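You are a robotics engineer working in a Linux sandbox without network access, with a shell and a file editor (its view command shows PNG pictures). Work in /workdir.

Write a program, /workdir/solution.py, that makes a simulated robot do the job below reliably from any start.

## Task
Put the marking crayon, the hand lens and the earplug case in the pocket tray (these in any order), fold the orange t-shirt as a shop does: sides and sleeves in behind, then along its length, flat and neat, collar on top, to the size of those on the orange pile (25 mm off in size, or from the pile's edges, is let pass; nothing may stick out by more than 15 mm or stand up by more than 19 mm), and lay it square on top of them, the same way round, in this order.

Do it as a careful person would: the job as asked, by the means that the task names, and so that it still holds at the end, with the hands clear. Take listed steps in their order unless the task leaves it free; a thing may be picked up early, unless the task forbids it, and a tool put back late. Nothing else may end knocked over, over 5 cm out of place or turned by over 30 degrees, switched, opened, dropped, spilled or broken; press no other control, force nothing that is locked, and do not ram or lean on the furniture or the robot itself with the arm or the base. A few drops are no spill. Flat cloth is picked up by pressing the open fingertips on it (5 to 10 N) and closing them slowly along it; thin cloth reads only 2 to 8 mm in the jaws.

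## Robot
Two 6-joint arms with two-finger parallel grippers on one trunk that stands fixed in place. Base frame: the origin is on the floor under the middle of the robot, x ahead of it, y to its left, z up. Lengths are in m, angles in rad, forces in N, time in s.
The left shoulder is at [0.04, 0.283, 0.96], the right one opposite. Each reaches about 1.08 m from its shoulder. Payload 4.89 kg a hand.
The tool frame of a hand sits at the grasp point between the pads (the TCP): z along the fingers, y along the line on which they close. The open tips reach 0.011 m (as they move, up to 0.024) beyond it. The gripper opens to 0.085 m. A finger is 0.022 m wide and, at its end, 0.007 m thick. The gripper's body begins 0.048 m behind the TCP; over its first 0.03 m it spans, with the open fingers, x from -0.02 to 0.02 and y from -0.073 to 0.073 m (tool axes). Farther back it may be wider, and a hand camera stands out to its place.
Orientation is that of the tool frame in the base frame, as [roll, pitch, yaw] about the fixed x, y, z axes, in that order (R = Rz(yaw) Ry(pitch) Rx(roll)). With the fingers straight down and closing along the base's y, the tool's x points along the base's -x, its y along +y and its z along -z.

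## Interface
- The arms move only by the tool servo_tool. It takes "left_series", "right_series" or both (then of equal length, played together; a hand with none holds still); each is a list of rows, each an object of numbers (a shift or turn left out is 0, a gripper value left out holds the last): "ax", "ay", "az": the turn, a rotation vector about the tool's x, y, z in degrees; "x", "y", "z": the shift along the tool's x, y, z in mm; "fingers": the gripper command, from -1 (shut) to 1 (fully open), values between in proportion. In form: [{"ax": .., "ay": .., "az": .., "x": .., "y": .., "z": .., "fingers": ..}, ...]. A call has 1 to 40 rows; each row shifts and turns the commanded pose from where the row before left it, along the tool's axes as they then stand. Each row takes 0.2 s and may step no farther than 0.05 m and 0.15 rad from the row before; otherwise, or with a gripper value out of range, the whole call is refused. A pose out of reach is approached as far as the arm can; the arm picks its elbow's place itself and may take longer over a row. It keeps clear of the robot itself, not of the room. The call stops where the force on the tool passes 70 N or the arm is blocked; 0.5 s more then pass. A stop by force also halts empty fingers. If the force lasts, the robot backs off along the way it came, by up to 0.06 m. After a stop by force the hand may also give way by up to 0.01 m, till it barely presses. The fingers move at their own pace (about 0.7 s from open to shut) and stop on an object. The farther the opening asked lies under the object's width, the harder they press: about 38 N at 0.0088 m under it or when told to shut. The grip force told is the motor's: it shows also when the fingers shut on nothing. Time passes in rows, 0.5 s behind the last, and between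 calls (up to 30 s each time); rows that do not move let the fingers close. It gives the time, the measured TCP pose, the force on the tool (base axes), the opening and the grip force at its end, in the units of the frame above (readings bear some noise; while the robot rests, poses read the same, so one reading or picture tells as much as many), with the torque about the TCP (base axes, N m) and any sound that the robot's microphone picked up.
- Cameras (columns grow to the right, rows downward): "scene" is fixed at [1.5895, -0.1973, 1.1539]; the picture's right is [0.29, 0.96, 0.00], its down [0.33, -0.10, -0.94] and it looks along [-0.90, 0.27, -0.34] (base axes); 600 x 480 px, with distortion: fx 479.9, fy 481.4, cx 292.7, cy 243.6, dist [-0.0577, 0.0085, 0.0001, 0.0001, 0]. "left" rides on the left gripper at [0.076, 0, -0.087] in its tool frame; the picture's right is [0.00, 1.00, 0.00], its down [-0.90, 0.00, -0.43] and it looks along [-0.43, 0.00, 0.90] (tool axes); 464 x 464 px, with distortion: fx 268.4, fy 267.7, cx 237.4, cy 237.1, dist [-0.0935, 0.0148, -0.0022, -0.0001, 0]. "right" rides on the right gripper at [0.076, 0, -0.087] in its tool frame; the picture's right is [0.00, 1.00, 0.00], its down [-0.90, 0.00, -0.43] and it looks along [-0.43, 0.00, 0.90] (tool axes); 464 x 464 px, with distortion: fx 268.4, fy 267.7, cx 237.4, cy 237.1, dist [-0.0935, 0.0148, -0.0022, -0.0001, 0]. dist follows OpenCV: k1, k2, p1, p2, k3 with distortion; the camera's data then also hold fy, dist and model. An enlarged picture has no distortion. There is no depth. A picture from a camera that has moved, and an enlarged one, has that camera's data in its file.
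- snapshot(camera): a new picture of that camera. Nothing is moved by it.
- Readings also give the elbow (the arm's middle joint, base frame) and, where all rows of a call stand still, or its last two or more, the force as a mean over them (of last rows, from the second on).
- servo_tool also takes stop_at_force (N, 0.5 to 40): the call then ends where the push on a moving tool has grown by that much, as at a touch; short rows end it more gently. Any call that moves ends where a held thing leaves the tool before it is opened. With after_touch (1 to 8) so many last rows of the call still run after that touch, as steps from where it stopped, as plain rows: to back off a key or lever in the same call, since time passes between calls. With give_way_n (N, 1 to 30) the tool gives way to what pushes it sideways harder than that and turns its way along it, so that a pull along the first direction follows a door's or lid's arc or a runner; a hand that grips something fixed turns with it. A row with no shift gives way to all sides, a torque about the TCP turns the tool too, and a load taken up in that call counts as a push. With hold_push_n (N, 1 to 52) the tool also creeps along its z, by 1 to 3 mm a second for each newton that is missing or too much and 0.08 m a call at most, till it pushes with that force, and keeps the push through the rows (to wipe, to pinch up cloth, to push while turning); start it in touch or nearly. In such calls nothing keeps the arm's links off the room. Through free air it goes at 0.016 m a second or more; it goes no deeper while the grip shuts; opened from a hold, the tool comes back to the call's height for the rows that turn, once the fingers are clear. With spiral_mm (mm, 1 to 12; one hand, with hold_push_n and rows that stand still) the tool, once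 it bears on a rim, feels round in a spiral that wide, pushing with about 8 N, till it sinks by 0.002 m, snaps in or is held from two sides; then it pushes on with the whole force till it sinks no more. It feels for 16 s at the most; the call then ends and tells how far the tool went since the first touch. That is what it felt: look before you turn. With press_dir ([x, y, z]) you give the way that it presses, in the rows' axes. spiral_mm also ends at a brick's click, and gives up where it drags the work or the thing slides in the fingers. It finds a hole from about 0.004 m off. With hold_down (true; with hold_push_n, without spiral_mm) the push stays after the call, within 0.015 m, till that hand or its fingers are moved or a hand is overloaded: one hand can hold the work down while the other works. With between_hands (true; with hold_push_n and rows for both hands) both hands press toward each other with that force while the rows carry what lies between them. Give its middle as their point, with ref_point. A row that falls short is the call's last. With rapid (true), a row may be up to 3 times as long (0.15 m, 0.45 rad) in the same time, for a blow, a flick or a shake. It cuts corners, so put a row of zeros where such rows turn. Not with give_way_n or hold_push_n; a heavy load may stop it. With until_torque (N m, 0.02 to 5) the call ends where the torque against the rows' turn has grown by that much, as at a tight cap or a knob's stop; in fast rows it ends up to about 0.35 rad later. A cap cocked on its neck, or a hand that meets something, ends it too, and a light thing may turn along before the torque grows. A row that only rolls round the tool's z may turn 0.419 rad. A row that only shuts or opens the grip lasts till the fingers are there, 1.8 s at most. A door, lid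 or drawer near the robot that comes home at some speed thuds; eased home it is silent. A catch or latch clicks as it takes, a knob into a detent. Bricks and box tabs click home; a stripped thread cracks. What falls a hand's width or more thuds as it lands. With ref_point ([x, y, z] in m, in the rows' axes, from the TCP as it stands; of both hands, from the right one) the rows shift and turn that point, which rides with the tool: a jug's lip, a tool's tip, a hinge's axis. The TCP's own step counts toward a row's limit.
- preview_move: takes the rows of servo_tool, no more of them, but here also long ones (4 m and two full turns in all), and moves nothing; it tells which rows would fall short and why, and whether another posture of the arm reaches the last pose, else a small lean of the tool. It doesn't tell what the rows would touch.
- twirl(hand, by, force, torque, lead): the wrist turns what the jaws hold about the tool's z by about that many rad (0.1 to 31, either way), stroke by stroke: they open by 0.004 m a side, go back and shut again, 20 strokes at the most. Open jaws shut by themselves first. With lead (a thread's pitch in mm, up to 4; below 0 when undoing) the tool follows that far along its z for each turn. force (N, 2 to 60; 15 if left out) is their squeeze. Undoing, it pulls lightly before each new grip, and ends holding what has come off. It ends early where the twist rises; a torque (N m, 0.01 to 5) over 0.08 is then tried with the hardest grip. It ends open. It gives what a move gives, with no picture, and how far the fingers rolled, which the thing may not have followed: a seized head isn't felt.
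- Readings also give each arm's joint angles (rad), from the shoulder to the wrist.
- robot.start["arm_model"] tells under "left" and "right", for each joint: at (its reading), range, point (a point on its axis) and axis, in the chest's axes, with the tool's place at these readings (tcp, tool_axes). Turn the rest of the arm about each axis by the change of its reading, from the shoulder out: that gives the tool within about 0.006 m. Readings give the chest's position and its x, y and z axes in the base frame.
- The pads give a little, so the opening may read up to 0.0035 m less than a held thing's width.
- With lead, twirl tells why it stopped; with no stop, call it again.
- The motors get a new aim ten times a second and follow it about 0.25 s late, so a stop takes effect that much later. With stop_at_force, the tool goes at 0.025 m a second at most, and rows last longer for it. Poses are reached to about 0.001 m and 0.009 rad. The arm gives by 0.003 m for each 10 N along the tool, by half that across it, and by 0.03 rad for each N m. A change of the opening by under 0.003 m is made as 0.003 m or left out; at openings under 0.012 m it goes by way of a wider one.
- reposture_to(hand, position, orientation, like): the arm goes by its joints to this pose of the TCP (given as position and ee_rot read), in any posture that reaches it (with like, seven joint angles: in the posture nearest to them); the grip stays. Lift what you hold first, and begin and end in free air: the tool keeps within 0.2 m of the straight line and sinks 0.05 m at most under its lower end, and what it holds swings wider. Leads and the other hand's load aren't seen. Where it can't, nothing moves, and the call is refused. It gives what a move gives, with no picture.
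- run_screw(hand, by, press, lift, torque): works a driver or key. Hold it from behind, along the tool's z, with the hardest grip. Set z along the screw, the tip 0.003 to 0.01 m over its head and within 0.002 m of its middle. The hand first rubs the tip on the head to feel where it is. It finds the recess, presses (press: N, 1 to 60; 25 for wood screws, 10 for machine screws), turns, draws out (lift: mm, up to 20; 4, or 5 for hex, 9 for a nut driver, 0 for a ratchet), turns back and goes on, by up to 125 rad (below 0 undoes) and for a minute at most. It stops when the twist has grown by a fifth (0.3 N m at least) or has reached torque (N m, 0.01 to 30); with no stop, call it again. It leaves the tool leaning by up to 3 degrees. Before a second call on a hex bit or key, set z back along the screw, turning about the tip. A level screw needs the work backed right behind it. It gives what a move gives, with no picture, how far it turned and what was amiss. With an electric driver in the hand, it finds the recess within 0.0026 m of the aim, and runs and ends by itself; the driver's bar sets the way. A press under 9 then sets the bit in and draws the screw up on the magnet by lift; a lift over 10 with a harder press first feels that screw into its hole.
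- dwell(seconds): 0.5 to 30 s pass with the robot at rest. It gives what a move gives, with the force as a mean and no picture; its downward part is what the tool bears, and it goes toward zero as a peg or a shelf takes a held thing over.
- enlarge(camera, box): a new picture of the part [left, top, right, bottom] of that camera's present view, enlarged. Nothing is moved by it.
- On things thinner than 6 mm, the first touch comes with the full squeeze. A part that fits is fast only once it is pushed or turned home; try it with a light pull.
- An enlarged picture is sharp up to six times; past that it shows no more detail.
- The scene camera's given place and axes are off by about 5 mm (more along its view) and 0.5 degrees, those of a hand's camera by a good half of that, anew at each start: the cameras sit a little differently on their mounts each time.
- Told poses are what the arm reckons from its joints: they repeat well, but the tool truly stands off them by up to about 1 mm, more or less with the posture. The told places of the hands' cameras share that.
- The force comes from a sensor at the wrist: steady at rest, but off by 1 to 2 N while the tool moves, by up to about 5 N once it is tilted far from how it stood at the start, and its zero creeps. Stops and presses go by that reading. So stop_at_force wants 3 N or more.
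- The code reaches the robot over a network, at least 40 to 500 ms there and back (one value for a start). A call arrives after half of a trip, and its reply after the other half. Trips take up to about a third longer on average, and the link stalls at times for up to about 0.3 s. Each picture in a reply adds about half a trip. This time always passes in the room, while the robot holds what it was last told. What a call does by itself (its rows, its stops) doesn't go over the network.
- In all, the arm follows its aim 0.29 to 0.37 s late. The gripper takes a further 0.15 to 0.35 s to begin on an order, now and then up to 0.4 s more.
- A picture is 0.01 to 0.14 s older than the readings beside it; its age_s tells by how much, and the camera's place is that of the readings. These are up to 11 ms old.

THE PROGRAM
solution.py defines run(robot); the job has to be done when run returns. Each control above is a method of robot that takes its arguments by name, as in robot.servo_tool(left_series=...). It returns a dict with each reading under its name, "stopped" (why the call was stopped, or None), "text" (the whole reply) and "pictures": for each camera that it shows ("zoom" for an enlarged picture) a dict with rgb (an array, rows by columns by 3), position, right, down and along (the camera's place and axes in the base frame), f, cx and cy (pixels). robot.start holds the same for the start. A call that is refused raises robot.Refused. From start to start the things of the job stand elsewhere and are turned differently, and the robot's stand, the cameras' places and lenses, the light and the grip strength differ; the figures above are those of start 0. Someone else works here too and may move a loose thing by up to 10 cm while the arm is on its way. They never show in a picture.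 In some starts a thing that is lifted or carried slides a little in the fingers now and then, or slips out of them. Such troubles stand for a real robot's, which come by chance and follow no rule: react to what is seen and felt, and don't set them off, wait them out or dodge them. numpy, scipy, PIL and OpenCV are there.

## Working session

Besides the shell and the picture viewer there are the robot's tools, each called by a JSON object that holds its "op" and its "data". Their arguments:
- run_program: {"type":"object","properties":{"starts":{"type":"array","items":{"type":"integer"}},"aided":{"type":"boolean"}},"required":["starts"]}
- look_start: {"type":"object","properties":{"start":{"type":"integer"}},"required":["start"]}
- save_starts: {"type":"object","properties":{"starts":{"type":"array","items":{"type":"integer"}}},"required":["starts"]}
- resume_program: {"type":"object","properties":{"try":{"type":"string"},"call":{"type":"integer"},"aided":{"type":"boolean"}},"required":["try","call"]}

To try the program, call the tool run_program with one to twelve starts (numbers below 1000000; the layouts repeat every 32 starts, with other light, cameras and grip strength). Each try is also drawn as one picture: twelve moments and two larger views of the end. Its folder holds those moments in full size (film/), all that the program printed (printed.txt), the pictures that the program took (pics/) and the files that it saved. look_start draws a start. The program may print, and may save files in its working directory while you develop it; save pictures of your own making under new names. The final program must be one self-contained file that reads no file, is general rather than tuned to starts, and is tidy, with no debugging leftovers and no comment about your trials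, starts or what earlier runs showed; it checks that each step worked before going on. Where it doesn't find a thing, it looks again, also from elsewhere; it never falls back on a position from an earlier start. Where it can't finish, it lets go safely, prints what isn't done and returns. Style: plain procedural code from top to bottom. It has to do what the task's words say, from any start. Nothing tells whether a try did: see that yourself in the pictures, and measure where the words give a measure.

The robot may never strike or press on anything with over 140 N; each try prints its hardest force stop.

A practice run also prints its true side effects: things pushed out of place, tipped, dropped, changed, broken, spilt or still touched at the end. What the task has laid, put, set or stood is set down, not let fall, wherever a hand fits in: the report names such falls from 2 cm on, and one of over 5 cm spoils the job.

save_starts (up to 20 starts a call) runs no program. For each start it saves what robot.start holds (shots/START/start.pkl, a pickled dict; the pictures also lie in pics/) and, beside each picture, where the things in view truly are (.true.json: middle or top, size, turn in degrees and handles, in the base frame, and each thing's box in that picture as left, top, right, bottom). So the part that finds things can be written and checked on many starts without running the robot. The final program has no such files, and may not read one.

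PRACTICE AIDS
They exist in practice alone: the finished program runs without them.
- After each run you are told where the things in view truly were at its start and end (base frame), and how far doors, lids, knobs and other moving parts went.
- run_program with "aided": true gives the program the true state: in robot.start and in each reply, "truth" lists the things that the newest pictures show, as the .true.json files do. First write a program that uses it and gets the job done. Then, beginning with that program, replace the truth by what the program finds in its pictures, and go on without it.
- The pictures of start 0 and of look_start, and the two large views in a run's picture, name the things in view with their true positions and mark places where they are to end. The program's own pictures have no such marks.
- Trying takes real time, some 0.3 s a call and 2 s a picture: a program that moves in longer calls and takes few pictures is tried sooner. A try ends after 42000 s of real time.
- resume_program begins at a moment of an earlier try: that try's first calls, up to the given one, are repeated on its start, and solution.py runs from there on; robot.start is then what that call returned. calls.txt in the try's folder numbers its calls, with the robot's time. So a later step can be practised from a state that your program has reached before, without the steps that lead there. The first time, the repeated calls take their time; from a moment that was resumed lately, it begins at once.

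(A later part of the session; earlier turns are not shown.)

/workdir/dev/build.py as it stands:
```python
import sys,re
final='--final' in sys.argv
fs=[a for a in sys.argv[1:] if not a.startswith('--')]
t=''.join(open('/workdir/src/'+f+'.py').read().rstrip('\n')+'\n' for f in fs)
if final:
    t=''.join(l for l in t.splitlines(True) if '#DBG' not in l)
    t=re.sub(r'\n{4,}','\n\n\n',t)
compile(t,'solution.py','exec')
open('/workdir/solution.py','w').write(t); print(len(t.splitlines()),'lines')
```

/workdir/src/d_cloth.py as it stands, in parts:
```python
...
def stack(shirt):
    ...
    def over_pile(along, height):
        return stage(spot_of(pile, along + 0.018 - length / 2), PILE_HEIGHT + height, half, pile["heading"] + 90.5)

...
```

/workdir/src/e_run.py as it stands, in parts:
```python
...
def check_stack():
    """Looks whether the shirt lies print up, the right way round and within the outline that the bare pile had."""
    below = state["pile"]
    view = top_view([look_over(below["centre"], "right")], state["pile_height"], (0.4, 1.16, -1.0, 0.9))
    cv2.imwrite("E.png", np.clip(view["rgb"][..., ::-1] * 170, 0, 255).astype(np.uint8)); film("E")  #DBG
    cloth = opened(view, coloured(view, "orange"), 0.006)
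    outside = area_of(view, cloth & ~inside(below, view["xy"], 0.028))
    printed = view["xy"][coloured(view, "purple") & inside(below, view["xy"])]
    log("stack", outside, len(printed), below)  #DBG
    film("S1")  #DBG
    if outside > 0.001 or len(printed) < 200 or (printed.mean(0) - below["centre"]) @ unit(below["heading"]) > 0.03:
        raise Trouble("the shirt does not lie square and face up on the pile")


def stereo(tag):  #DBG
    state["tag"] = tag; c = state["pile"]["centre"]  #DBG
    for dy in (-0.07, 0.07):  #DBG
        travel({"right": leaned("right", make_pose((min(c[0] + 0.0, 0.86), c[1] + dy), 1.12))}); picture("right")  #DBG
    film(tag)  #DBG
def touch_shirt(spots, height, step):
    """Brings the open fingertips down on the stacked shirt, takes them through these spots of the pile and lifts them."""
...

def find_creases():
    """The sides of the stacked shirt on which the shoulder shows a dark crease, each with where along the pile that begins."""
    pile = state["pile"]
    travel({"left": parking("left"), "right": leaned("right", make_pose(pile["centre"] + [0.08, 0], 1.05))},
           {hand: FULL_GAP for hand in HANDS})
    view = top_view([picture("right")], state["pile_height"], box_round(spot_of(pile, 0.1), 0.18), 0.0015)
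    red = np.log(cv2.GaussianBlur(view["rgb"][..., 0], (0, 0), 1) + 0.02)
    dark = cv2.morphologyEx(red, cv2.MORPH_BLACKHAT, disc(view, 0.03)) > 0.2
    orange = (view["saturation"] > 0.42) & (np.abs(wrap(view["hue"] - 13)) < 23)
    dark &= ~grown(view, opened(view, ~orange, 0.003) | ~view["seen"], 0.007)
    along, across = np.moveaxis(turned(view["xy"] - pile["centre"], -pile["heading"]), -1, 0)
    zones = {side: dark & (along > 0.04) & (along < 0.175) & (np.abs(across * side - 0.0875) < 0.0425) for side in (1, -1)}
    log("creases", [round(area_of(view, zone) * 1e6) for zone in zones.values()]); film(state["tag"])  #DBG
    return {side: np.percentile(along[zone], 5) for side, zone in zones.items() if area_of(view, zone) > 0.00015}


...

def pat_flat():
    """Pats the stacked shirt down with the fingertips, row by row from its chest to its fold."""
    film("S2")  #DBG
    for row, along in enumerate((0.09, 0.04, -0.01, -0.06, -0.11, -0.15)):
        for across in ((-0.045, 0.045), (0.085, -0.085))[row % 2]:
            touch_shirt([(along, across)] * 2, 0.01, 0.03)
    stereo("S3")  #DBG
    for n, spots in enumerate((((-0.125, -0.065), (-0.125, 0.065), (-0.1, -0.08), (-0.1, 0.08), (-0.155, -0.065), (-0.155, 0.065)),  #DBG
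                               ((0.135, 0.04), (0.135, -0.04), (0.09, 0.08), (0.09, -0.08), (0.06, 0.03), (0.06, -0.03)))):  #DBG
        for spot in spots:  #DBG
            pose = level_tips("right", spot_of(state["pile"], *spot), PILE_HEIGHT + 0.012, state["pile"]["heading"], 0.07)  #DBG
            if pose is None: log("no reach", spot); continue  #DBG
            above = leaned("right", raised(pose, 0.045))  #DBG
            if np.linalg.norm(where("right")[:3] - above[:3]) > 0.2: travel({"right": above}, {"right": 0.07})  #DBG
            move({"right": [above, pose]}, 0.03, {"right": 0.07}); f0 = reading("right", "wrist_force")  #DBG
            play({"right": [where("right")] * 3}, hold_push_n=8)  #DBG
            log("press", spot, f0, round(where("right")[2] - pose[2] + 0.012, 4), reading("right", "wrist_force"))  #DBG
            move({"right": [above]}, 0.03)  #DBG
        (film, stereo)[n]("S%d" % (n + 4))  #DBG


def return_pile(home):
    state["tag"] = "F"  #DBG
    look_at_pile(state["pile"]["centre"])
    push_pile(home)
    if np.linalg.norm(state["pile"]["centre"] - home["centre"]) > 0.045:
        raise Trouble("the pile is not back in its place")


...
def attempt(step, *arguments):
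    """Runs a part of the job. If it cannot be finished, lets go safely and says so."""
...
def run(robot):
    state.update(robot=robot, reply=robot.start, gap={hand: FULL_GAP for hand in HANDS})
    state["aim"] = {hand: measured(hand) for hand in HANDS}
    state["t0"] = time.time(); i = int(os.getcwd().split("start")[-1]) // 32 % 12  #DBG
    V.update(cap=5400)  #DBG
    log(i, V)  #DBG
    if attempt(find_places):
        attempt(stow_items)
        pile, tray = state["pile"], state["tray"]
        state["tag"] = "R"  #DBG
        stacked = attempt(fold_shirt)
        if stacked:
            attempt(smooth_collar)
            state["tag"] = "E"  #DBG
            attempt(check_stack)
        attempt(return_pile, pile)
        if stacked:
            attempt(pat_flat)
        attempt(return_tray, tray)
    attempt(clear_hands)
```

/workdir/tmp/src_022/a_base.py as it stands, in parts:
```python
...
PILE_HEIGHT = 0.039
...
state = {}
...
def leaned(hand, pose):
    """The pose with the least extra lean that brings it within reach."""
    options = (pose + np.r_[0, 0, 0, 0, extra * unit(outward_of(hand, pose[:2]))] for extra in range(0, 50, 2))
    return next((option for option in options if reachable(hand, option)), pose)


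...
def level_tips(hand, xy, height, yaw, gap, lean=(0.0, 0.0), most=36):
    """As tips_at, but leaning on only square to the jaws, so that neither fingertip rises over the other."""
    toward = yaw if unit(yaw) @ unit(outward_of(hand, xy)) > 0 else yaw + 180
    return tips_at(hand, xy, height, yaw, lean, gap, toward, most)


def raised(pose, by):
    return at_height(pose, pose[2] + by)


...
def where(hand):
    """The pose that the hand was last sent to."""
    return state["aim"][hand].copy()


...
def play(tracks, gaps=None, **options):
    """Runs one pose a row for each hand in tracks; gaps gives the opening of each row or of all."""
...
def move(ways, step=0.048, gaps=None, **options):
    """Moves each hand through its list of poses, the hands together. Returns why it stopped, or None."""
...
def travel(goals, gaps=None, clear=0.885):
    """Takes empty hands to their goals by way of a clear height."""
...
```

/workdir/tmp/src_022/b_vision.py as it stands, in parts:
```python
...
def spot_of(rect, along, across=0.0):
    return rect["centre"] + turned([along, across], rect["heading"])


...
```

```bash
cd /workdir && cat src/c_items.py; cat dev/fake.py; nproc; uptime
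```

```text
# ---------------------------------------------------------------- the small things


def find_places():
    """Finds the table's edge, the tray and the pile."""
    state.update(middle=-0.05, tray=None, pile=None, pile_height=PILE_HEIGHT)
    for shift in OTHER_VIEWS:
        pics = look_round(shift, 0.36)
        if shift == OTHER_VIEWS[0]:
            state["edge"] = find_table_edge(pics)
        note_places(pics)
        if state["tray"] and state["pile"]:
            state["ends"] = (find_table_end(pics[1], corners_of(state["pile"])[:, 1].min() - 0.01, -1),
                             find_table_end(pics[0], corners_of(state["tray"])[:, 1].max() + 0.01, 1))
            state["middle"] = state["tray"]["centre"][1] - 0.43
            length, width = state["pile"]["length"], state["pile"]["width"]
            state["size"] = length + 0.01, min(width, 0.775 * length) + 0.006
            log("places", state["edge"], state["tray"], state["pile"])  #DBG
            return
    raise Trouble("the tray or the pile cannot be found")


def note_places(pics):
    """Takes the places of tray and pile from a look round. Tells whether the tray is in view."""
    tray = find_tray(pics[0])
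    state["tray"] = tray or state["tray"]
    state["pile"] = find_pile(pics[1]) or state["pile"]
    return tray is not None


def on_table(view):
    return ((view["x"] > state["edge"] + 0.004) & (view["y"] > state["pile"]["centre"][1] - 0.18)
            & (view["y"] < state["tray"]["centre"][1] + 0.16))


def clutter_in(view, item, others):
    """What a finger must not land on beside an item."""
    mask = coloured(view, "orange") | (coloured(view, "blue") & inside(state["tray"], view["xy"], 0.01))
    for other in others:
        mask |= inside(other, view["xy"], 0.002)
    return mask & ~inside(item, view["xy"], 0.003)


def grip_for(hand, item, view, others):
    """How the hand can take an item with both fingers clear of everything else, or None."""
    clutter = view["xy"][clutter_in(view, item, others)]
    options = [(0.0, 0, item["width"])]
    if item["length"] < 0.06:
        options.append((0.0, 90, item["length"]))
    options += [(share * item["length"], 0, item["width"]) for share in (0.16, -0.16, 0.3, -0.3)]
    for room in (0.022, 0.014):
        for along, turn, width in options:
            spot, yaw = spot_of(item, along), wrap(item["heading"] + turn, 180)
            fingers = dict(centre=spot, heading=yaw, length=0.022, width=width + room + 0.014)
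            if inside(fingers, clutter, 0.003).sum() * view["res"] ** 2 < 1e-5:
                pose = level_tips(hand, spot, 0.004, yaw, width, most=22 if hand == "left" else 34)
                if pose is not None:
                    return dict(pose=pose, width=width, gap=width + room, item=item)
    return None


def holds(hand, grip):
    return abs(gap_of(hand) - grip["width"]) < 0.4 * grip["width"] and reading(hand, "grip_force") > 5


def pick_up(hand, name, grip, others):
    """Looks at the item from close by and takes it. Returns the grip, or None."""
    travel({OTHER[hand]: parking(OTHER[hand])})
    for _ in range(3):
        travel({hand: leaned(hand, raised(grip["pose"], 0.095))}, {hand: FULL_GAP})
        before = grip["item"]["centre"]
        view = top_view([picture(hand)], 0.011, box_round(before, 0.15), 0.001)
        near = np.linalg.norm(view["xy"] - before, axis=2) < (0.055 if name == "hand lens" else 0.2)
        item = find_item(view, name, on_table(view) & near)
        grip = item and grip_for(hand, item, view, others)
        log("close", hand, name, item, grip and grip["pose"])  #DBG
        if not grip:
            return None
        if np.linalg.norm(item["centre"] - before) < 0.025:
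            break
    pose = grip["pose"]
    stopped = (move({hand: [leaned(hand, raised(pose, 0.06)), raised(pose, 0.026)]}, 0.03, {hand: grip["gap"]})
               or move({hand: [pose]}, 0.005, stop_at_force=6))
    if stopped and where(hand)[2] > pose[2] + 0.005:
        if not lies_on_cloth(view, item):
            return None
        move({hand: [raised(where(hand), 0.005)]})
    set_gaps({hand: grip["width"] - 0.009})
    if holds(hand, grip):
        move({hand: [raised(where(hand), 0.015)]})
    log("picked", st())  #DBG
    if holds(hand, grip):
        return grip
    set_gaps({hand: FULL_GAP})
    return None


def lies_on_cloth(view, item):
    rim = inside(item, view["xy"], 0.02) & ~inside(item, view["xy"], 0.006) & view["seen"]
    return rim.any() and coloured(view, "orange")[rim].mean() > 0.7


def placing_pose(hand, grip, centre, direction, floor):
    """The pose that lays the held item at a spot, its length along the given heading."""
    pose, item = grip["pose"], grip["item"]
    turn = wrap(direction - item["heading"], 180)
    for turn in sorted((turn, turn - 180, turn + 180), key=lambda t: abs(pose[3] + t)):
        xy = centre + turned(pose[:2] - item["centre"], turn)
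        place = make_pose(xy, pose[2] + floor, pose[3] + turn, turned(pose[4:], turn))
        if abs(place[3]) <= 125 and reachable(hand, place):
            return place
    return None


def carry_item(hand, grip, place):
    """Takes the held item, low over the cloth, to above its place. Tells whether it is still held."""
    over = [leaned(hand, at_height(pose, grip["pose"][2] + 0.085)) for pose in (where(hand), place)]
    for _ in range(2):
        if move({hand: over}) and holds(hand, grip):
            over = over[1:]
        else:
            break
    return holds(hand, grip)


def set_down(hand, grip, place):
    if not move({hand: [raised(place, 0.025)]}, 0.03):
        move({hand: [raised(place, -0.002)]}, 0.005, stop_at_force=4)
    log("set down", place[2], st())  #DBG
    set_gaps({hand: grip["width"] + 0.016})
    move({hand: [leaned(hand, raised(where(hand), 0.06))]}, 0.03)


def tray_has_moved(pic):
    tray = state["tray"]
    view = top_view([pic], TRAY_HEIGHT / 2, box_round(tray["centre"], 0.25))
    blue = opened(view, coloured(view, "blue"), 0.006)
    bare = opened(view, view["seen"] & (view["saturation"] < 0.25) & (view["value"] > 0.6), 0.03)
    wrong = (blue & ~inside(tray, view["xy"], 0.018)) | (bare & inside(tray, view["xy"], -0.018))
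    log("tray check", area_of(view, wrong))  #DBG
    return area_of(view, wrong) > 0.0015


def put_in_tray(name, grip):
    slot = 0.062 * (list(ITEMS).index(name) - 1)
    for _ in range(3):
        tray = state["tray"]
        centre = tray["centre"] + slot * unit(tray["heading"])
        for lean in (1.0, 0.5, 0.0):
            place = placing_pose("left", dict(grip, pose=grip["pose"] * [1, 1, 1, 1, lean, lean]), centre, tray["heading"] + 90, 0.004)
            if place is not None:
                break
        else:
            set_down("left", grip, grip["pose"])
            raise Trouble("the tray is out of reach")
        if not carry_item("left", grip, place):
            return
        if not tray_has_moved(picture("left")):
            break
        move({"left": [leaned("left", make_pose(tray["centre"] - [0.06, 0], 1.12, 0, (8, 0)))]})
        state["tray"] = find_tray(picture("left")) or tray
    set_down("left", grip, place)


def hand_over(grip, view, others):
    """Lays what the right hand holds on a free spot that the left hand reaches."""
    clutter = clutter_in(view, grip["item"], others) | ~view["seen"]
    room = ndimage.distance_transform_edt(~clutter) * view["res"]
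    left, right = [np.linalg.norm(view["xy"] - [0.06, 0.42 * SIDE[hand]], axis=2) for hand in HANDS]
    cost = (2 * np.maximum(left - 0.9, 0) + 30 * np.maximum(0.055 - room, 0) + 0.5 * view["y"]
            + 9 * ((view["x"] < state["edge"] + 0.05) | (left > 0.985) | (right > 0.88)))
    spot = view["xy"][np.unravel_index(np.argmin(cost), cost.shape)]
    place = placing_pose("right", grip, spot, outward_of("left", spot), 0.0)
    log("relay", spot, place)  #DBG
    if place is None:
        place = grip["pose"]
    if carry_item("right", grip, place):
        set_down("right", grip, place)


def slide_clear(item, view, others):
    """Slides an item that cannot be gripped where it lies to a freer and nearer spot, with a fingertip on it."""
    hand = "right" if item["centre"][1] < state["middle"] + 0.1 else "left"
    clutter = view["xy"][clutter_in(view, item, others)]

    def merit(step):
        room = [np.linalg.norm(clutter - item["centre"] - share * step, axis=1).min(initial=0.06) for share in (0.4, 1)]
        spot = item["centre"] + step
        reach = np.linalg.norm(spot - [0.06, 0.42 * SIDE[hand]])
        return sum(room) - max(reach - 0.9, 0) - (spot[0] < state["edge"] + 0.05)

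    step = max((0.05 * unit(angle) for angle in range(0, 360, 20)), key=merit)
    start = tips_at(hand, item["centre"], 0.06, wrap(outward_of(hand, item["centre"]), 180))
    log("slide", item, step)  #DBG
    travel({OTHER[hand]: parking(OTHER[hand])})
    travel({hand: start}, {hand: 0.0})
    if move({hand: [raised(start, -0.052)]}, 0.005, stop_at_force=3):
        move({hand: [shifted(where(hand), step)]}, 0.008, hold_push_n=4)


def stow_items():
    """Puts the small things in the tray; what the left hand cannot reach, the right hand brings to it."""
    misses, stowed, last_seen, in_vain = 0, [], {}, []
    for _ in range(22):
        state["tag"] = "I"  #DBG
        pics = look_round(OTHER_VIEWS[misses % len(OTHER_VIEWS)])
        view = top_view(pics, 0.012)
        if note_places(pics):
            stowed = items_in_tray(view)
        if len(stowed) == len(ITEMS):
            return
        area = {name: on_table(view) for name in ITEMS}
        area["hand lens"] &= ~inside(state["tray"], view["xy"], 0.004)
        for spot in in_vain[-2:]:
            area["hand lens"] &= np.linalg.norm(view["xy"] - spot, axis=2) > 0.045
        found = {name: find_item(view, name, area[name]) for name in ITEMS if name not in stowed}
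        loose = {name: item for name, item in found.items() if item and not inside(state["tray"], item["centre"], -0.01)}
        log("items", {n: i and (np.round(i["centre"], 3).tolist(), round(i["heading"])) for n, i in found.items()}, stowed, state.get("score"))  #DBG
        if not loose:
            misses, in_vain = misses + 1, []
            continue
        last_seen.update(loose)
        others = {name: [item for other, item in last_seen.items() if other not in [name] + stowed] for name in loose}
        plans = ((hand, name, grip_for(hand, item, view, others[name])) for hand in HANDS for name, item in loose.items())
        hand, name, grip = next((plan for plan in plans if plan[2]), (None, next(iter(loose)), None))
        if grip:
            grip = pick_up(hand, name, grip, others[name])
        else:
            slide_clear(loose[name], view, others[name])
        if not grip:
            misses += 1
            in_vain += [loose[name]["centre"]] * (name == "hand lens")
        elif hand == "left":
            put_in_tray(name, grip)
            misses = 0
        else:
            hand_over(grip, view, others[name])
    raise Trouble("not all of the small things could be put in the tray")
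"""offline stand-in: python3 dev/fake.py START...  (runs solution.py in tmp/fake_startN; checks rows, reach, arm clearance)"""
import sys,os,pickle,numpy as np,cv2,shutil,glob
from scipy.spatial.transform import Rotation as Rot
sys.path.insert(0,'/workdir/dev')
from lib0 import ray
import caps
from heapfit import fit,T
class Refused(Exception): pass
def rect(c,l,w,h):
    a=np.radians(h); R=np.array([[np.cos(a),np.sin(a)],[-np.sin(a),np.cos(a)]])
    return np.array(c)+np.array([[-l,-w],[-l,w],[l,w],[l,-w]])/2@R
HEAP=[(.74,-.255),(.70,-.25),(.63,.02),(.645,.04),(.64,.27),(.775,.27),(.80,.283),(.825,.26),(.82,.22),(.875,.14),(.845,-.08),(.79,-.24)]
OR=(200,95,40)
class Fake:
    Refused=Refused
    def __init__(s,n):
        st=s.start=pickle.load(open(f'/workdir/shots/{n}/start.pkl','rb')); s.t=0; s.n=n; s.calls=0; s.worst=(9,); s.bad=[]; s.low={}
        s.p={h:np.array(st[h+'_position'],float) for h in('left','right')}
        s.R={h:Rot.from_euler('xyz',st[h+'_ee_rot']).as_matrix() for h in s.p}; s.g={h:.085 for h in s.p}; s.held={}
        t=T(n); s.heap=fit(n)[0](HEAP); s.edge=.63 if n in(4,6,17,18,28) else .58; c=t['orange t-shirt']['centre']
        q=t.get('pocket tray',dict(top=(.8,.7),yaw=-90)); s.tray=rect(q['top'][:2],.14,.22,q['yaw'])
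        s.e1=q['top'][1]+.2
        s.pile=np.array([{0:.84,6:.96,14:.89}.get(n,c[0]+.06),c[1]-.575]); s.ph=(n*7)%20-10
        s.items={k:[np.array(t[k]['centre'][:2]),t[k]['yaw']+(0 if k=='earplug case' else 90)] for k in('marking crayon','earplug case','hand lens')}
    def rep(s,**k):
        r=dict(time=s.t,stopped=None,text='',pictures={}); s.calls+=1
        for h in s.p:
            r.update({h+'_position':list(s.p[h]),h+'_ee_rot':list(Rot.from_matrix(s.R[h]).as_euler('xyz')),h+'_wrist_force':[0,-3*caps.SIDE[h],0],h+'_torque':[0,0,0],h+'_finger_gap':max(s.g[h]+(.009 if h in s.held else 0),.005),h+'_grip_force':30})
        r.update(k); return r
    def pose(s,h): return caps.pose_of(s.p[h],s.R[h])
    def servo_tool(s,left_series=None,right_series=None,**o):
        S={h:r for h,r in(('left',left_series),('right',right_series)) if r is not None}; n={len(r) for r in S.values()}
        assert len(n)==1 and 1<=max(n)<=40; k=3 if o.get('rapid') else 1; tag=G['state'].get('tag')
        for i in range(max(n)):
            for h,rows in S.items():
                r=rows[i]; d=np.array([r.get(a,0) for a in'xyz'])/1e3; w=np.radians([r.get('a'+a,0) for a in'xyz'])
                if np.linalg.norm(d)>.05*k or np.linalg.norm(w)>.15*k: raise Refused('row too long %s %s'%(d,w))
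                a=s.pose(h); step=s.R[h]@d; s.p[h]=s.p[h]+step; s.R[h]=s.R[h]@Rot.from_rotvec(w).as_matrix(); b=s.pose(h)
                if not caps.reachable(h,b,-0.004): s.bad.append((tag,h,np.round(b,2).tolist()))
                tip=b[:2]+.02*s.R[h][:2,2]
                if h in s.held: it=s.items[s.held[h]]; it[0]=b[:2]+caps.turned(it[0]-a[:2],b[3]-a[3]); it[1]+=b[3]-a[3]
                elif h=='left' and s.g[h]<.001 and b[2]<.785 and tag in('R','F') and abs(step[2])<.002: s.tray=s.tray+step[:2]*.9
                elif h=='left' and s.g[h]>.08 and b[2]<.785 and tag=='F' and step[1]<0 and tip[1]<np.sort(s.tray[:,1])[2:].mean()+.011: s.tray=s.tray+step[:2]
                elif 'hold_push_n' in o and s.g[h]>.08: s.pile+=step[:2]
                elif 'hold_push_n' in o and s.g[h]<.001:
                    for it in s.items.values():
                        if np.linalg.norm(it[0]-tip)<.03: it[0]=it[0]+step[:2]
                elif s.g[h]>.08 and b[2]<.78 and np.abs(caps.turned(tip-s.pile,-s.ph))[0]<.187 and np.abs(caps.turned(tip-s.pile,-s.ph))[1]<.147: s.pile+=step[:2]
                if 'fingers' in r:
                    assert -1<=r['fingers']<=1; g=(r['fingers']+1)/2*.085
                    if g>s.g[h]: s.held.pop(h,0)
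                    elif 0<g<s.g[h]-.015 and b[2]<.775 and tag=='I':
                        for k2,it in s.items.items():
                            if np.linalg.norm(it[0]-tip)<.035: s.held[h]=k2
                    s.g[h]=g
            c=caps.clearance(s.pose('left'),s.pose('right'))
            if c<s.worst[0]: s.worst=(float(round(c,3)),tag)
            if c<.12: s.low[(tag,s.calls)]=min(s.low.get((tag,s.calls),(9,)),(float(round(c,3)),i,max(n),np.round(s.pose('left'),2).tolist(),np.round(s.pose('right'),2).tolist(),caps.clearance(s.pose('left'),s.pose('right'),True)[1:]))
        s.t+=.2*max(n)+.7
        return s.rep(stopped='as much as was asked') if o.get('stop_at_force')==3 else s.rep()
    def dwell(s,seconds): s.t+=seconds; return s.rep()
    def snapshot(s,camera):
        pic=dict(s.start['pictures'][camera]); s.t+=.3
        if camera!='scene':
            p,R=s.p[camera],s.R[camera]; S=G['state']; tag=S.get('tag','I'); e=s.edge
            pic.update(position=p+R@[.076,0,-.087],right=R@[0,1,0],down=R@[-.903,0,-.43],along=R@[-.43,0,.903])
            im=np.full((464,464,3),150,np.uint8)
            def poly(P,z,col):
                P=np.array(P); P=np.concatenate([np.linspace(a,b,12,endpoint=False) for a,b in zip(P,np.roll(P,-1,0))])
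                u,v,_,_=G['project'](pic,np.c_[P,np.full(len(P),z)]); cv2.fillPoly(im,[np.round(np.clip(np.c_[u,v],-3000,3000)*8).astype(np.int32)],col,cv2.LINE_AA,3)
            poly(rect((e-.1,p[1]),.2,1.1,0),.74,(175,175,175)); poly(rect((.9,s.e1+.2),.8,.4,0),.74,(110,110,110)); poly(rect((.9,s.e1-1.39-.2),.8,.4,0),.74,(110,110,110)); poly(s.tray,.766,(50,85,170)); poly(rect(s.pile,.363,.283,s.ph),.772,OR)
            hem=S.get('hem',.3); y=hem-.345; INK=(70,50,120)
            if tag in('I','H','R',''): poly(s.heap,.75,OR)
            elif tag in('A','Bfree'): poly(rect((e+.27,y),.46,.69,1),.746,OR); poly(rect((e+.275,y-.18),.186,.08,1),.746,INK)
            elif tag=='B':
                f=min(e+.49,1.075)+.015; poly(rect((f-.185,y),.37,.69,0),.746,OR); poly([(f-.36,y-.32),(max(f-.5,e),y-.26),(max(f-.43,e),y-.12),(f-.36,y-.14)],.746,OR)
            elif tag=='C': poly(rect((e+.157,y),.28,.69,-1),.746,OR)
            elif tag=='Dlook': poly(rect((e+.157,min(-.03,s.tray[:,1].min()-.33)),.28,.2,-1),.746,OR)
            elif tag in('D','P'): poly(rect((e+.157,min(.07,s.tray[:,1].min()-.23)),.285,.385,-1),.754,OR)
            elif tag=='E': poly(rect(s.pile-.03*caps.unit(s.ph),.08,.186,s.ph),.79,(90,50,130))
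            for k,(c,h) in s.items.items():
                if k=='hand lens': poly(rect(c+.007*caps.unit(h),.04,.023,h),.752,(215,215,215)); poly([c-.018*caps.unit(h)+.012*caps.unit(a) for a in range(0,360,30)],.752,(25,25,25))
                else: poly(rect(c,*G['ITEMS'][k],h),.752,(220,190,30) if k[0]=='m' else (30,140,60))
            pic['rgb']=im
        return s.rep(pictures={camera:pic})
for n in map(int,sys.argv[1:]):
    d=f'/workdir/tmp/fake_start{n}'; shutil.rmtree(d,ignore_errors=True); os.makedirs(d); os.chdir(d)
    G={}; exec(compile(open('/workdir/solution.py').read(),'solution.py','exec'),G)
    r=Fake(n%32); G['run'](r); L=open('log.txt').read()
    print(n,'sim %.0f s, %d calls, clear'%(r.t,r.calls),r.worst,'unreach',len(r.bad),r.bad[:1],'hem %.2f'%G['state'].get('hem',0),'slides',L.count('slide'),'looks',L.count('] items'),[l[:400] for l in L.splitlines() if 'FAIL' in l or 'TROUBLE' in l or 'Error' in l],''.join(l.split('STEP ')[1][0] for l in L.splitlines() if 'STEP' in l))
    if os.environ.get('V'):
        for k,v in r.low.items(): print('   ',k,v)
    for f in glob.glob('*.pkl'): os.remove(f)
2
 14:28:28 up 1 day, 17:34,  0 users,  load average: 0.31, 0.10, 0.02
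```

```bash
cd /workdir && python3 - <<'EOF'
import re
p='src/e_run.py'; t=open(p).read()
a=t.index('def stereo(tag)'); b=t.index('def find_creases')
t=t[:a]+'''def touch_shirt(spots, height, step, press=0):
    """Takes the open fingertips down and through these spots of the stacked shirt, presses at the last if asked, and lifts them."""
    pile, gap = state["pile"], 0.07
    poses = [level_tips("right", spot_of(pile, *spot), PILE_HEIGHT + height, pile["heading"], gap) for spot in spots]
    if any(pose is None for pose in poses):
        return
    above = [leaned("right", raised(pose, 0.045)) for pose in poses]
    if np.linalg.norm(where("right")[:3] - above[0][:3]) > 0.2:
        travel({"right": above[0]}, {"right": gap})
    stopped = move({"right": [above[0], *poses] + ([] if press else [above[-1]])}, step, {"right": gap})
    if press and not stopped:
        play({"right": [where("right")] * 3}, hold_push_n=press)
        stopped = move({"right": [above[-1]]}, step)
    if stopped:
        move({"right": [leaned("right", raised(where("right"), 0.045))]})


'''+t[b:]
a=t.index('def pat_flat'); b=t.index('def return_pile')
t=t[:a]+'''def pat_flat():
    """Pats the stacked shirt down with the fingertips from its chest to its fold, then presses where it lies thickest."""
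    for row, along in enumerate((0.09, 0.04, -0.01, -0.06, -0.11, -0.15)):
        for across in ((-0.045, 0.045), (0.085, -0.085))[row % 2]:
            touch_shirt([(along, across)] * 2, 0.01, 0.03)
    for along, across in ((-0.125, -0.065), (-0.1, -0.08), (-0.155, -0.065), (0.135, 0.04), (0.09, 0.08), (0.06, 0.03)):
        for side in (1, -1):
            touch_shirt([(along, side * across)], 0.012, 0.03, press=8)


'''+t[b:]
t=t.replace('''        if stacked:
            attempt(pat_flat)
''','''        if stacked:
            attempt(pat_flat)
            state["tag"] = "E"  #DBG
            attempt(check_stack)
''')
t=t.replace('the right way round and within the outline that the bare pile had."""','the right way round and within the outline that the pile had before."""')
open(p,'w').write(t)
p='src/d_cloth.py'; t=open(p).read()
assert t.count('spot_of(pile, along + 0.018 - length / 2)')==1
t=t.replace('spot_of(pile, along + 0.018 - length / 2)','spot_of(pile, along + 0.018 - length / 2, 0.004)')
open(p,'w').write(t)
EOF
python3 dev/build.py a_base b_vision c_items d_cloth e_run && timeout 300 python3 dev/fake.py 0 4 14 2>&1 | tail
for d in runs/022_*; do echo $d $(stat -c %y $d/p001* | cut -c12-19) $(stat -c %y $d/log.txt | cut -c12-19) $(tail -1 $d/log.txt | cut -c1-20); done
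```

```text
1478 lines
0 sim 386 s, 272 calls, clear (0.06, 'D') unreach 0 [] hem 0.32 slides 0 looks 5 [] 01234
4 sim 407 s, 288 calls, clear (0.074, 'D') unreach 0 [] hem 0.21 slides 0 looks 6 [] 01234
14 sim 334 s, 236 calls, clear (0.049, 'D') unreach 0 [] hem 0.36 slides 0 looks 3 [] 01234
runs/022_start2327 07:01:05 09:51:04 [10206|577.9] tray {
runs/022_start2360 07:00:28 09:49:21 [10137|485.1] tray {
runs/022_start2393 07:00:31 09:51:50 [10283|531.5] tray {
runs/022_start2426 07:00:30 09:54:18 [10433|571.8] tray {
runs/022_start2459 07:01:02 09:48:01 [10023|508.4] tray {
runs/022_start2493 07:00:58 10:12:08 [11474|731.7] tray {
runs/022_start2526 07:00:28 09:49:44 [10162|513.0] tray {
runs/022_start2559 07:00:53 09:51:46 [10257|552.8] tray {
runs/022_start2571 07:01:04 09:54:44 [10426|607.7] tray {
runs/022_start2602 07:00:31 09:50:41 [10214|536.9] tray {
runs/022_start2633 07:00:31 09:55:57 [10530|613.1] tray {
runs/022_start2676 07:01:03 09:45:47 [9889|504.2] tray {'
```

```bash
cd /workdir && python3 dev/build.py a_base b_vision c_items d_cloth e_run --final && cp solution.py tmp/final_023.py && (python3 -m pyflakes solution.py 2>&1 | head); grep -n -i -E "dbg|log\(|film|truth|pickle|\bos\b|time\.|\"tag\"|V\[|open\(|imwrite" solution.py; python3 - <<'EOF'
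import ast,re,builtins
src=open('/workdir/solution.py').read(); tree=ast.parse(src)
names=[n.name for n in tree.body if isinstance(n,(ast.FunctionDef,ast.ClassDef))]+[t.id for n in tree.body if isinstance(n,ast.Assign) for t in n.targets]
for n in names:
    if len(re.findall(r'\b'+n+r'\b',src))<2: print('unused',n)
glob=set(names)|{'cv2','np','ndimage','stats','Rotation'}|set(dir(builtins))
for f in tree.body:
    if isinstance(f,ast.FunctionDef):
        st={x.id for x in ast.walk(f) if isinstance(x,ast.Name) and isinstance(x.ctx,ast.Store)}|{a.arg for x in ast.walk(f) if isinstance(x,ast.arguments) for a in x.args+x.kwonlyargs+[y for y in (x.vararg,x.kwarg) if y]}|{x.name for x in ast.walk(f) if isinstance(x,(ast.FunctionDef,ast.ExceptHandler)) and x.name}
        ld={x.id for x in ast.walk(f) if isinstance(x,ast.Name) and isinstance(x.ctx,ast.Load)}
        if ld-st-glob: print('undefined',f.name,ld-st-glob)
        if st-ld-{'_',f.name}: print('unused local',f.name,st-ld-{'_',f.name})
print(sorted(set(re.findall(r'state(?:\[|\.get\()"(\w+)"',src))))
print(max(map(len,src.splitlines())))
EOF
sed -n '/^def check_stack/,$p' solution.py
```

```text
1395 lines
python3.13: No module named pyflakes
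39:    return float(np.degrees(np.arctan2(v[1], v[0])))
1321:    red = np.log(cv2.GaussianBlur(view["rgb"][..., 0], (0, 0), 1) + 0.02)
unused run
['aim', 'edge', 'ends', 'gap', 'heap_tries', 'hem', 'middle', 'pile', 'pile_height', 'reply', 'robot', 'size', 'tray']
137
def check_stack():
    """Looks whether the shirt lies print up, the right way round and within the outline that the pile had before."""
    below = state["pile"]
    view = top_view([look_over(below["centre"], "right")], state["pile_height"], (0.4, 1.16, -1.0, 0.9))
    cloth = opened(view, coloured(view, "orange"), 0.006)
    outside = area_of(view, cloth & ~inside(below, view["xy"], 0.028))
    printed = view["xy"][coloured(view, "purple") & inside(below, view["xy"])]
    if outside > 0.001 or len(printed) < 200 or (printed.mean(0) - below["centre"]) @ unit(below["heading"]) > 0.03:
        raise Trouble("the shirt does not lie square and face up on the pile")


def touch_shirt(spots, height, step, press=0):
    """Takes the open fingertips down and through these spots of the stacked shirt, presses at the last if asked, and lifts them."""
    pile, gap = state["pile"], 0.07
    poses = [level_tips("right", spot_of(pile, *spot), PILE_HEIGHT + height, pile["heading"], gap) for spot in spots]
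    if any(pose is None for pose in poses):
        return
    above = [leaned("right", raised(pose, 0.045)) for pose in poses]
    if np.linalg.norm(where("right")[:3] - above[0][:3]) > 0.2:
        travel({"right": above[0]}, {"right": gap})
    stopped = move({"right": [above[0], *poses] + ([] if press else [above[-1]])}, step, {"right": gap})
    if press and not stopped:
        play({"right": [where("right")] * 3}, hold_push_n=press)
        stopped = move({"right": [above[-1]]}, step)
    if stopped:
        move({"right": [leaned("right", raised(where("right"), 0.045))]})


def find_creases():
    """The sides of the stacked shirt on which the shoulder shows a dark crease, each with where along the pile that begins."""
    pile = state["pile"]
    travel({"left": parking("left"), "right": leaned("right", make_pose(pile["centre"] + [0.08, 0], 1.05))},
           {hand: FULL_GAP for hand in HANDS})
    view = top_view([picture("right")], state["pile_height"], box_round(spot_of(pile, 0.1), 0.18), 0.0015)
    red = np.log(cv2.GaussianBlur(view["rgb"][..., 0], (0, 0), 1) + 0.02)
    dark = cv2.morphologyEx(red, cv2.MORPH_BLACKHAT, disc(view, 0.03)) > 0.2
    orange = (view["saturation"] > 0.42) & (np.abs(wrap(view["hue"] - 13)) < 23)
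    dark &= ~grown(view, opened(view, ~orange, 0.003) | ~view["seen"], 0.007)
    along, across = np.moveaxis(turned(view["xy"] - pile["centre"], -pile["heading"]), -1, 0)
    zones = {side: dark & (along > 0.04) & (along < 0.175) & (np.abs(across * side - 0.0875) < 0.0425) for side in (1, -1)}
    return {side: np.percentile(along[zone], 5) for side, zone in zones.items() if area_of(view, zone) > 0.00015}


def smooth_collar():
    """Strokes toward the collar, each time a little lower but clear of flat cloth, until nothing there is turned back."""
    for height in (0.054, 0.048, 0.043, 0.039, 0.036, 0.036):
        creases = find_creases()
        if not creases:
            return
        for side, begin in creases.items():
            touch_shirt([(np.clip(begin - 0.05, 0.0, 0.11), 0.075 * side), (0.21, 0.075 * side)], height, 0.02)


def pat_flat():
    """Pats the stacked shirt down with the fingertips from its chest to its fold, then presses where it lies thickest."""
    for row, along in enumerate((0.09, 0.04, -0.01, -0.06, -0.11, -0.15)):
        for across in ((-0.045, 0.045), (0.085, -0.085))[row % 2]:
            touch_shirt([(along, across)] * 2, 0.01, 0.03)
    for along, across in ((-0.125, -0.065), (-0.1, -0.08), (-0.155, -0.065), (0.135, 0.04), (0.09, 0.08), (0.06, 0.03)):
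        for side in (1, -1):
            touch_shirt([(along, side * across)], 0.012, 0.03, press=8)


def return_pile(home):
    look_at_pile(state["pile"]["centre"])
    push_pile(home)
    if np.linalg.norm(state["pile"]["centre"] - home["centre"]) > 0.045:
        raise Trouble("the pile is not back in its place")


def return_tray(home):
    look_at_tray(state["tray"]["centre"])
    slide_tray(home["centre"])
    if np.linalg.norm(state["tray"]["centre"] - home["centre"]) > 0.045:
        raise Trouble("the tray is not back in its place")


def clear_hands():
    travel({hand: parking(hand) for hand in HANDS}, {hand: FULL_GAP for hand in HANDS})


def attempt(step, *arguments):
    """Runs a part of the job. If it cannot be finished, lets go safely and says so."""
    try:
        step(*arguments)
        return True
    except (Trouble, state["robot"].Refused) as trouble:
        print("Not done:", trouble)
    if step is not lay_down:
        attempt(lay_down)
    return False


def run(robot):
    state.update(robot=robot, reply=robot.start, gap={hand: FULL_GAP for hand in HANDS})
    state["aim"] = {hand: measured(hand) for hand in HANDS}
    if attempt(find_places):
        attempt(stow_items)
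        pile, tray = state["pile"], state["tray"]
        stacked = attempt(fold_shirt)
        if stacked:
            attempt(smooth_collar)
            attempt(check_stack)
        attempt(return_pile, pile)
        if stacked:
            attempt(pat_flat)
            attempt(check_stack)
        attempt(return_tray, tray)
    attempt(clear_hands)
```

{"op": "run_program", "data": {"starts": [3200,3234,3268,3302,3336,3373,3407,3441,3477,3516]}}

```text
start 3200: the program ran to its end; ended at 520 s after 257 calls; force stops 0; side effects: none; picture: runs/023_start3200/film.png
truly, at the start (base frame, m): marking crayon middle [0.669, -0.332, 0.748], turned -85.0 degrees; pocket tray top [0.783, 0.383, 0.744], turned -75.0 degrees; hand lens middle [0.999, -0.248, 0.749], turned -101.0 degrees; earplug case middle [0.82, -0.289, 0.75], turned -13.0 degrees; orange t-shirt middle [0.755, 0.018, 0.758], its own corners (two of the hem, then the upper outer ends) [[0.799, 0.279, 0.742], [0.816, 0.213, 0.742], [0.855, 0.137, 0.773], [0.681, 0.019, 0.768]], the middle of its top edge [0.793, -0.131, 0.755], 28% lying open; pocket tray middle [0.783, 0.383, 0.755], turned -75.0 degrees; folded orange t-shirt middle [0.849, -0.543, 0.769], turned -82.0 degrees; folded orange t-shirt middle [0.852, -0.531, 0.749], turned -85.0 degrees
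truly, at the end (base frame, m): marking crayon middle [0.724, 0.371, 0.752], turned -164.0 degrees; pocket tray top [0.783, 0.388, 0.744], turned -75.0 degrees; hand lens middle [0.841, 0.4, 0.753], turned -166.0 degrees; earplug case middle [0.783, 0.388, 0.754], turned -75.0 degrees; orange t-shirt middle [0.818, -0.535, 0.789], its own corners (two of the hem, then the upper outer ends) [[0.95, -0.454, 0.79], [0.939, -0.556, 0.787], [0.883, -0.477, 0.795], [0.86, -0.551, 0.784]], the middle of its top edge [0.985, -0.489, 0.781], 28% lying open

start 3234: the program ran to its end; ended at 571 s after 286 calls; force stops 0; side effects: none; picture: runs/023_start3234/film.png
truly, at the start (base frame, m): marking crayon middle [0.684, -0.238, 0.748], turned -107.0 degrees; pocket tray top [0.789, 0.451, 0.744], turned -117.0 degrees; hand lens middle [0.913, -0.162, 0.749], turned -80.0 degrees; earplug case middle [0.801, -0.269, 0.75], turned 24.0 degrees; orange t-shirt middle [0.836, 0.035, 0.758], its own corners (two of the hem, then the upper outer ends) [[0.928, 0.282, 0.742], [0.933, 0.215, 0.742], [0.957, 0.133, 0.773], [0.764, 0.049, 0.768]], the middle of its top edge [0.846, -0.119, 0.755], 28% lying open; folded orange t-shirt middle [0.799, -0.506, 0.769], turned -91.0 degrees; folded orange t-shirt middle [0.805, -0.504, 0.749], turned -94.0 degrees; pocket tray middle [0.789, 0.451, 0.755], turned -117.0 degrees
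truly, at the end (base frame, m): marking crayon middle [0.732, 0.479, 0.752], turned -27.0 degrees; pocket tray top [0.789, 0.457, 0.744], turned -118.0 degrees; hand lens middle [0.84, 0.421, 0.753], turned -30.0 degrees; earplug case middle [0.787, 0.453, 0.754], turned 62.0 degrees; orange t-shirt middle [0.764, -0.498, 0.79], its own corners (two of the hem, then the upper outer ends) [[0.878, -0.445, 0.789], [0.864, -0.56, 0.791], [0.853, -0.463, 0.796], [0.864, -0.487, 0.785]], the middle of its top edge [0.916, -0.477, 0.781], 29% lying open; folded orange t-shirt middle [0.788, -0.498, 0.769], turned -89.0 degrees; folded orange t-shirt middle [0.794, -0.495, 0.749], turned -92.0 degrees

start 3268: the program ran to its end; ended at 622 s after 278 calls; force stops 0; side effects: none; picture: runs/023_start3268/film.png
truly, at the start (base frame, m): marking crayon middle [0.772, -0.401, 0.748], turned -49.0 degrees; pocket tray top [0.83, 0.268, 0.744], turned -80.0 degrees; hand lens middle [0.957, -0.44, 0.749], turned -64.0 degrees; earplug case middle [0.954, -0.344, 0.75], turned -89.0 degrees; orange t-shirt middle [0.805, -0.083, 0.758], its own corners (two of the hem, then the upper outer ends) [[0.838, 0.179, 0.742], [0.858, 0.115, 0.742], [0.9, 0.04, 0.773], [0.731, -0.086, 0.768]], the middle of its top edge [0.85, -0.23, 0.755], 28% lying open
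truly, at the end (base frame, m): marking crayon middle [0.761, 0.249, 0.752], turned -170.0 degrees; pocket tray top [0.825, 0.267, 0.744], turned -82.0 degrees; hand lens middle [0.882, 0.265, 0.753], turned -173.0 degrees; earplug case middle [0.823, 0.26, 0.754], turned -82.0 degrees; orange t-shirt middle [0.882, -0.686, 0.789], its own corners (two of the hem, then the upper outer ends) [[1.008, -0.62, 0.792], [1.002, -0.723, 0.792], [0.947, -0.644, 0.794], [0.951, -0.569, 0.789]], the middle of its top edge [1.049, -0.641, 0.781], 29% lying open

start 3302: the program ran to its end; ended at 573 s after 295 calls; force stops 0; side effects: none; picture: runs/023_start3302/film.png
truly, at the start (base frame, m): marking crayon middle [0.717, -0.33, 0.748], turned -66.0 degrees; pocket tray top [0.825, 0.387, 0.744], turned -93.0 degrees; hand lens middle [0.95, -0.302, 0.749], turned -18.0 degrees; earplug case middle [0.82, -0.343, 0.75], turned 119.0 degrees; orange t-shirt middle [0.878, 0.019, 0.758], its own corners (two of the hem, then the upper outer ends) [[0.917, 0.28, 0.742], [0.936, 0.215, 0.742], [0.976, 0.14, 0.773], [0.804, 0.019, 0.768]], the middle of its top edge [0.919, -0.129, 0.755], 28% lying open; pocket tray middle [0.825, 0.387, 0.755], turned -93.0 degrees
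truly, at the end (base frame, m): marking crayon middle [0.759, 0.377, 0.752], turned -3.0 degrees; pocket tray top [0.825, 0.387, 0.744], turned -93.0 degrees; hand lens middle [0.886, 0.373, 0.753], turned 176.0 degrees; earplug case middle [0.824, 0.376, 0.754], turned -93.0 degrees; orange t-shirt middle [0.931, -0.577, 0.789], its own corners (two of the hem, then the upper outer ends) [[1.06, -0.547, 0.789], [1.054, -0.623, 0.785], [0.975, -0.544, 0.795], [1.033, -0.504, 0.789]], the middle of its top edge [1.109, -0.591, 0.781], 29% lying open

start 3336: the program ran to its end; ended at 533 s after 294 calls; force stops 0; side effects: none; picture: runs/023_start3336/film.png
truly, at the start (base frame, m): marking crayon middle [0.7, -0.443, 0.748], turned -89.0 degrees; pocket tray top [0.852, 0.199, 0.744], turned -88.0 degrees; hand lens middle [0.954, -0.471, 0.749], turned -138.0 degrees; earplug case middle [0.866, -0.498, 0.75], turned -71.0 degrees; orange t-shirt middle [0.792, -0.134, 0.758], its own corners (two of the hem, then the upper outer ends) [[0.831, 0.124, 0.742], [0.85, 0.062, 0.742], [0.89, -0.013, 0.773], [0.718, -0.134, 0.768]], the middle of its top edge [0.833, -0.282, 0.755], 28% lying open; pocket tray middle [0.852, 0.199, 0.755], turned -88.0 degrees
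truly, at the end (base frame, m): marking crayon middle [0.781, 0.195, 0.752], turned -177.0 degrees; pocket tray top [0.848, 0.203, 0.744], turned -90.0 degrees; hand lens middle [0.903, 0.196, 0.753], turned 178.0 degrees; earplug case middle [0.845, 0.201, 0.754], turned -87.0 degrees; orange t-shirt middle [0.819, -0.739, 0.79], its own corners (two of the hem, then the upper outer ends) [[0.954, -0.66, 0.788], [0.929, -0.783, 0.789], [0.9, -0.7, 0.79], [0.865, -0.753, 0.784]], the middle of its top edge [0.989, -0.718, 0.781], 29% lying open

start 3373: the program ran to its end; ended at 571 s after 264 calls; force stops 0; side effects: none; picture: runs/023_start3373/film.png
truly, at the start (base frame, m): marking crayon middle [0.665, -0.256, 0.748], turned -56.0 degrees; pocket tray top [0.819, 0.378, 0.744], turned -101.0 degrees; hand lens middle [1.018, -0.244, 0.749], turned -169.0 degrees; earplug case middle [0.891, -0.265, 0.75], turned 110.0 degrees; orange t-shirt middle [0.767, 0.023, 0.758], its own corners (two of the hem, then the upper outer ends) [[0.817, 0.282, 0.742], [0.833, 0.216, 0.742], [0.87, 0.139, 0.773], [0.693, 0.025, 0.768]], the middle of its top edge [0.802, -0.128, 0.755], 28% lying open
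truly, at the end (base frame, m): marking crayon middle [0.758, 0.375, 0.752], turned -10.0 degrees; pocket tray top [0.819, 0.374, 0.744], turned -101.0 degrees; hand lens middle [0.878, 0.352, 0.753], turned -13.0 degrees; earplug case middle [0.819, 0.363, 0.754], turned -100.0 degrees; orange t-shirt middle [0.899, -0.554, 0.79], its own corners (two of the hem, then the upper outer ends) [[1.026, -0.487, 0.788], [0.997, -0.625, 0.791], [0.972, -0.499, 0.799], [0.973, -0.567, 0.784]], the middle of its top edge [1.072, -0.521, 0.781], 27% lying open

start 3407: the program ran to its end; ended at 478 s after 256 calls; force stops 0; side effects: none; picture: runs/023_start3407/film.png
truly, at the start (base frame, m): marking crayon middle [0.636, -0.243, 0.748], turned 43.0 degrees; pocket tray top [0.744, 0.357, 0.744], turned -82.0 degrees; hand lens middle [0.922, -0.346, 0.749], turned -81.0 degrees; earplug case middle [0.697, -0.37, 0.75], turned -176.0 degrees; orange t-shirt middle [0.778, 0.021, 0.758], its own corners (two of the hem, then the upper outer ends) [[0.821, 0.282, 0.742], [0.839, 0.217, 0.742], [0.877, 0.14, 0.773], [0.704, 0.022, 0.768]], the middle of its top edge [0.817, -0.128, 0.755], 28% lying open; pocket tray middle [0.744, 0.357, 0.755], turned -82.0 degrees; folded orange t-shirt middle [0.88, -0.588, 0.769], turned -84.0 degrees; folded orange t-shirt middle [0.883, -0.579, 0.749], turned -87.0 degrees
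truly, at the end (base frame, m): marking crayon middle [0.682, 0.337, 0.752], turned 8.0 degrees; pocket tray top [0.745, 0.355, 0.744], turned -82.0 degrees; hand lens middle [0.804, 0.354, 0.753], turned -172.0 degrees; earplug case middle [0.743, 0.349, 0.754], turned 98.0 degrees; orange t-shirt middle [0.852, -0.579, 0.789], its own corners (two of the hem, then the upper outer ends) [[0.975, -0.516, 0.789], [0.965, -0.591, 0.785], [0.922, -0.52, 0.793], [0.927, -0.587, 0.784]], the middle of its top edge [1.03, -0.549, 0.781], 29% lying open

start 3441: the program ran to its end; ended at 540 s after 307 calls; force stops 0; side effects: none; picture: runs/023_start3441/film.png
truly, at the start (base frame, m): marking crayon middle [0.855, -0.376, 0.748], turned -85.0 degrees; pocket tray top [0.829, 0.265, 0.744], turned -77.0 degrees; hand lens middle [1.074, -0.371, 0.749], turned 104.0 degrees; earplug case middle [0.957, -0.363, 0.75], turned 8.0 degrees; orange t-shirt middle [0.849, -0.101, 0.758], its own corners (two of the hem, then the upper outer ends) [[0.872, 0.162, 0.742], [0.894, 0.098, 0.742], [0.939, 0.025, 0.773], [0.776, -0.107, 0.768]], the middle of its top edge [0.899, -0.247, 0.755], 28% lying open
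truly, at the end (base frame, m): marking crayon middle [0.757, 0.251, 0.752], turned -168.0 degrees; pocket tray top [0.823, 0.27, 0.744], turned -79.0 degrees; hand lens middle [0.879, 0.282, 0.753], turned 10.0 degrees; earplug case middle [0.819, 0.268, 0.754], turned -77.0 degrees; orange t-shirt middle [0.898, -0.675, 0.79], its own corners (two of the hem, then the upper outer ends) [[1.018, -0.59, 0.784], [1.01, -0.693, 0.786], [0.979, -0.633, 0.798], [0.972, -0.575, 0.791]], the middle of its top edge [1.081, -0.627, 0.781], 30% lying open; blue depth block middle [0.66, 0.85, 0.763], turned 180.0 degrees

start 3477: the program ran to its end; ended at 525 s after 286 calls; force stops 0; side effects: none; picture: runs/023_start3477/film.png
truly, at the start (base frame, m): marking crayon middle [0.699, -0.433, 0.748], turned -106.0 degrees; pocket tray top [0.718, 0.303, 0.744], turned -91.0 degrees; hand lens middle [0.963, -0.41, 0.749], turned -65.0 degrees; earplug case middle [0.884, -0.333, 0.75], turned -17.0 degrees; orange t-shirt middle [0.708, -0.086, 0.758], its own corners (two of the hem, then the upper outer ends) [[0.763, 0.172, 0.742], [0.778, 0.106, 0.742], [0.813, 0.028, 0.773], [0.635, -0.082, 0.768]], the middle of its top edge [0.74, -0.237, 0.755], 28% lying open; pocket tray middle [0.718, 0.303, 0.755], turned -91.0 degrees
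truly, at the end (base frame, m): marking crayon middle [0.656, 0.306, 0.752], turned 179.0 degrees; pocket tray top [0.718, 0.303, 0.744], turned -91.0 degrees; hand lens middle [0.779, 0.305, 0.753], turned 180.0 degrees; earplug case middle [0.717, 0.305, 0.754], turned -90.0 degrees; orange t-shirt middle [0.901, -0.673, 0.789], its own corners (two of the hem, then the upper outer ends) [[0.985, -0.575, 0.795], [0.997, -0.7, 0.791], [0.99, -0.622, 0.792], [0.985, -0.65, 0.786]], the middle of its top edge [1.07, -0.632, 0.791], 29% lying open; blue depth block middle [0.61, 0.85, 0.763], turned -180.0 degrees

start 3516: the program ran to its end; ended at 604 s after 302 calls; force stops 0; side effects: none; picture: runs/023_start3516/film.png
truly, at the start (base frame, m): marking crayon middle [0.7, -0.448, 0.748], turned 177.0 degrees; pocket tray top [0.884, 0.246, 0.744], turned -69.0 degrees; hand lens middle [0.965, -0.41, 0.749], turned -136.0 degrees; earplug case middle [0.848, -0.476, 0.75], turned 28.0 degrees; orange t-shirt middle [0.798, -0.137, 0.758], its own corners (two of the hem, then the upper outer ends) [[0.863, 0.119, 0.742], [0.875, 0.053, 0.742], [0.907, -0.026, 0.773], [0.725, -0.13, 0.768]], the middle of its top edge [0.824, -0.289, 0.755], 28% lying open
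truly, at the end (base frame, m): marking crayon middle [0.817, 0.215, 0.752], turned 20.0 degrees; pocket tray top [0.878, 0.247, 0.744], turned -70.0 degrees; hand lens middle [0.931, 0.257, 0.753], turned -163.0 degrees; earplug case middle [0.874, 0.239, 0.754], turned -70.0 degrees; orange t-shirt middle [0.843, -0.733, 0.79], its own corners (two of the hem, then the upper outer ends) [[0.954, -0.679, 0.793], [0.937, -0.778, 0.791], [0.919, -0.682, 0.804], [0.934, -0.648, 0.789]], the middle of its top edge [0.996, -0.692, 0.8], 28% lying open
```

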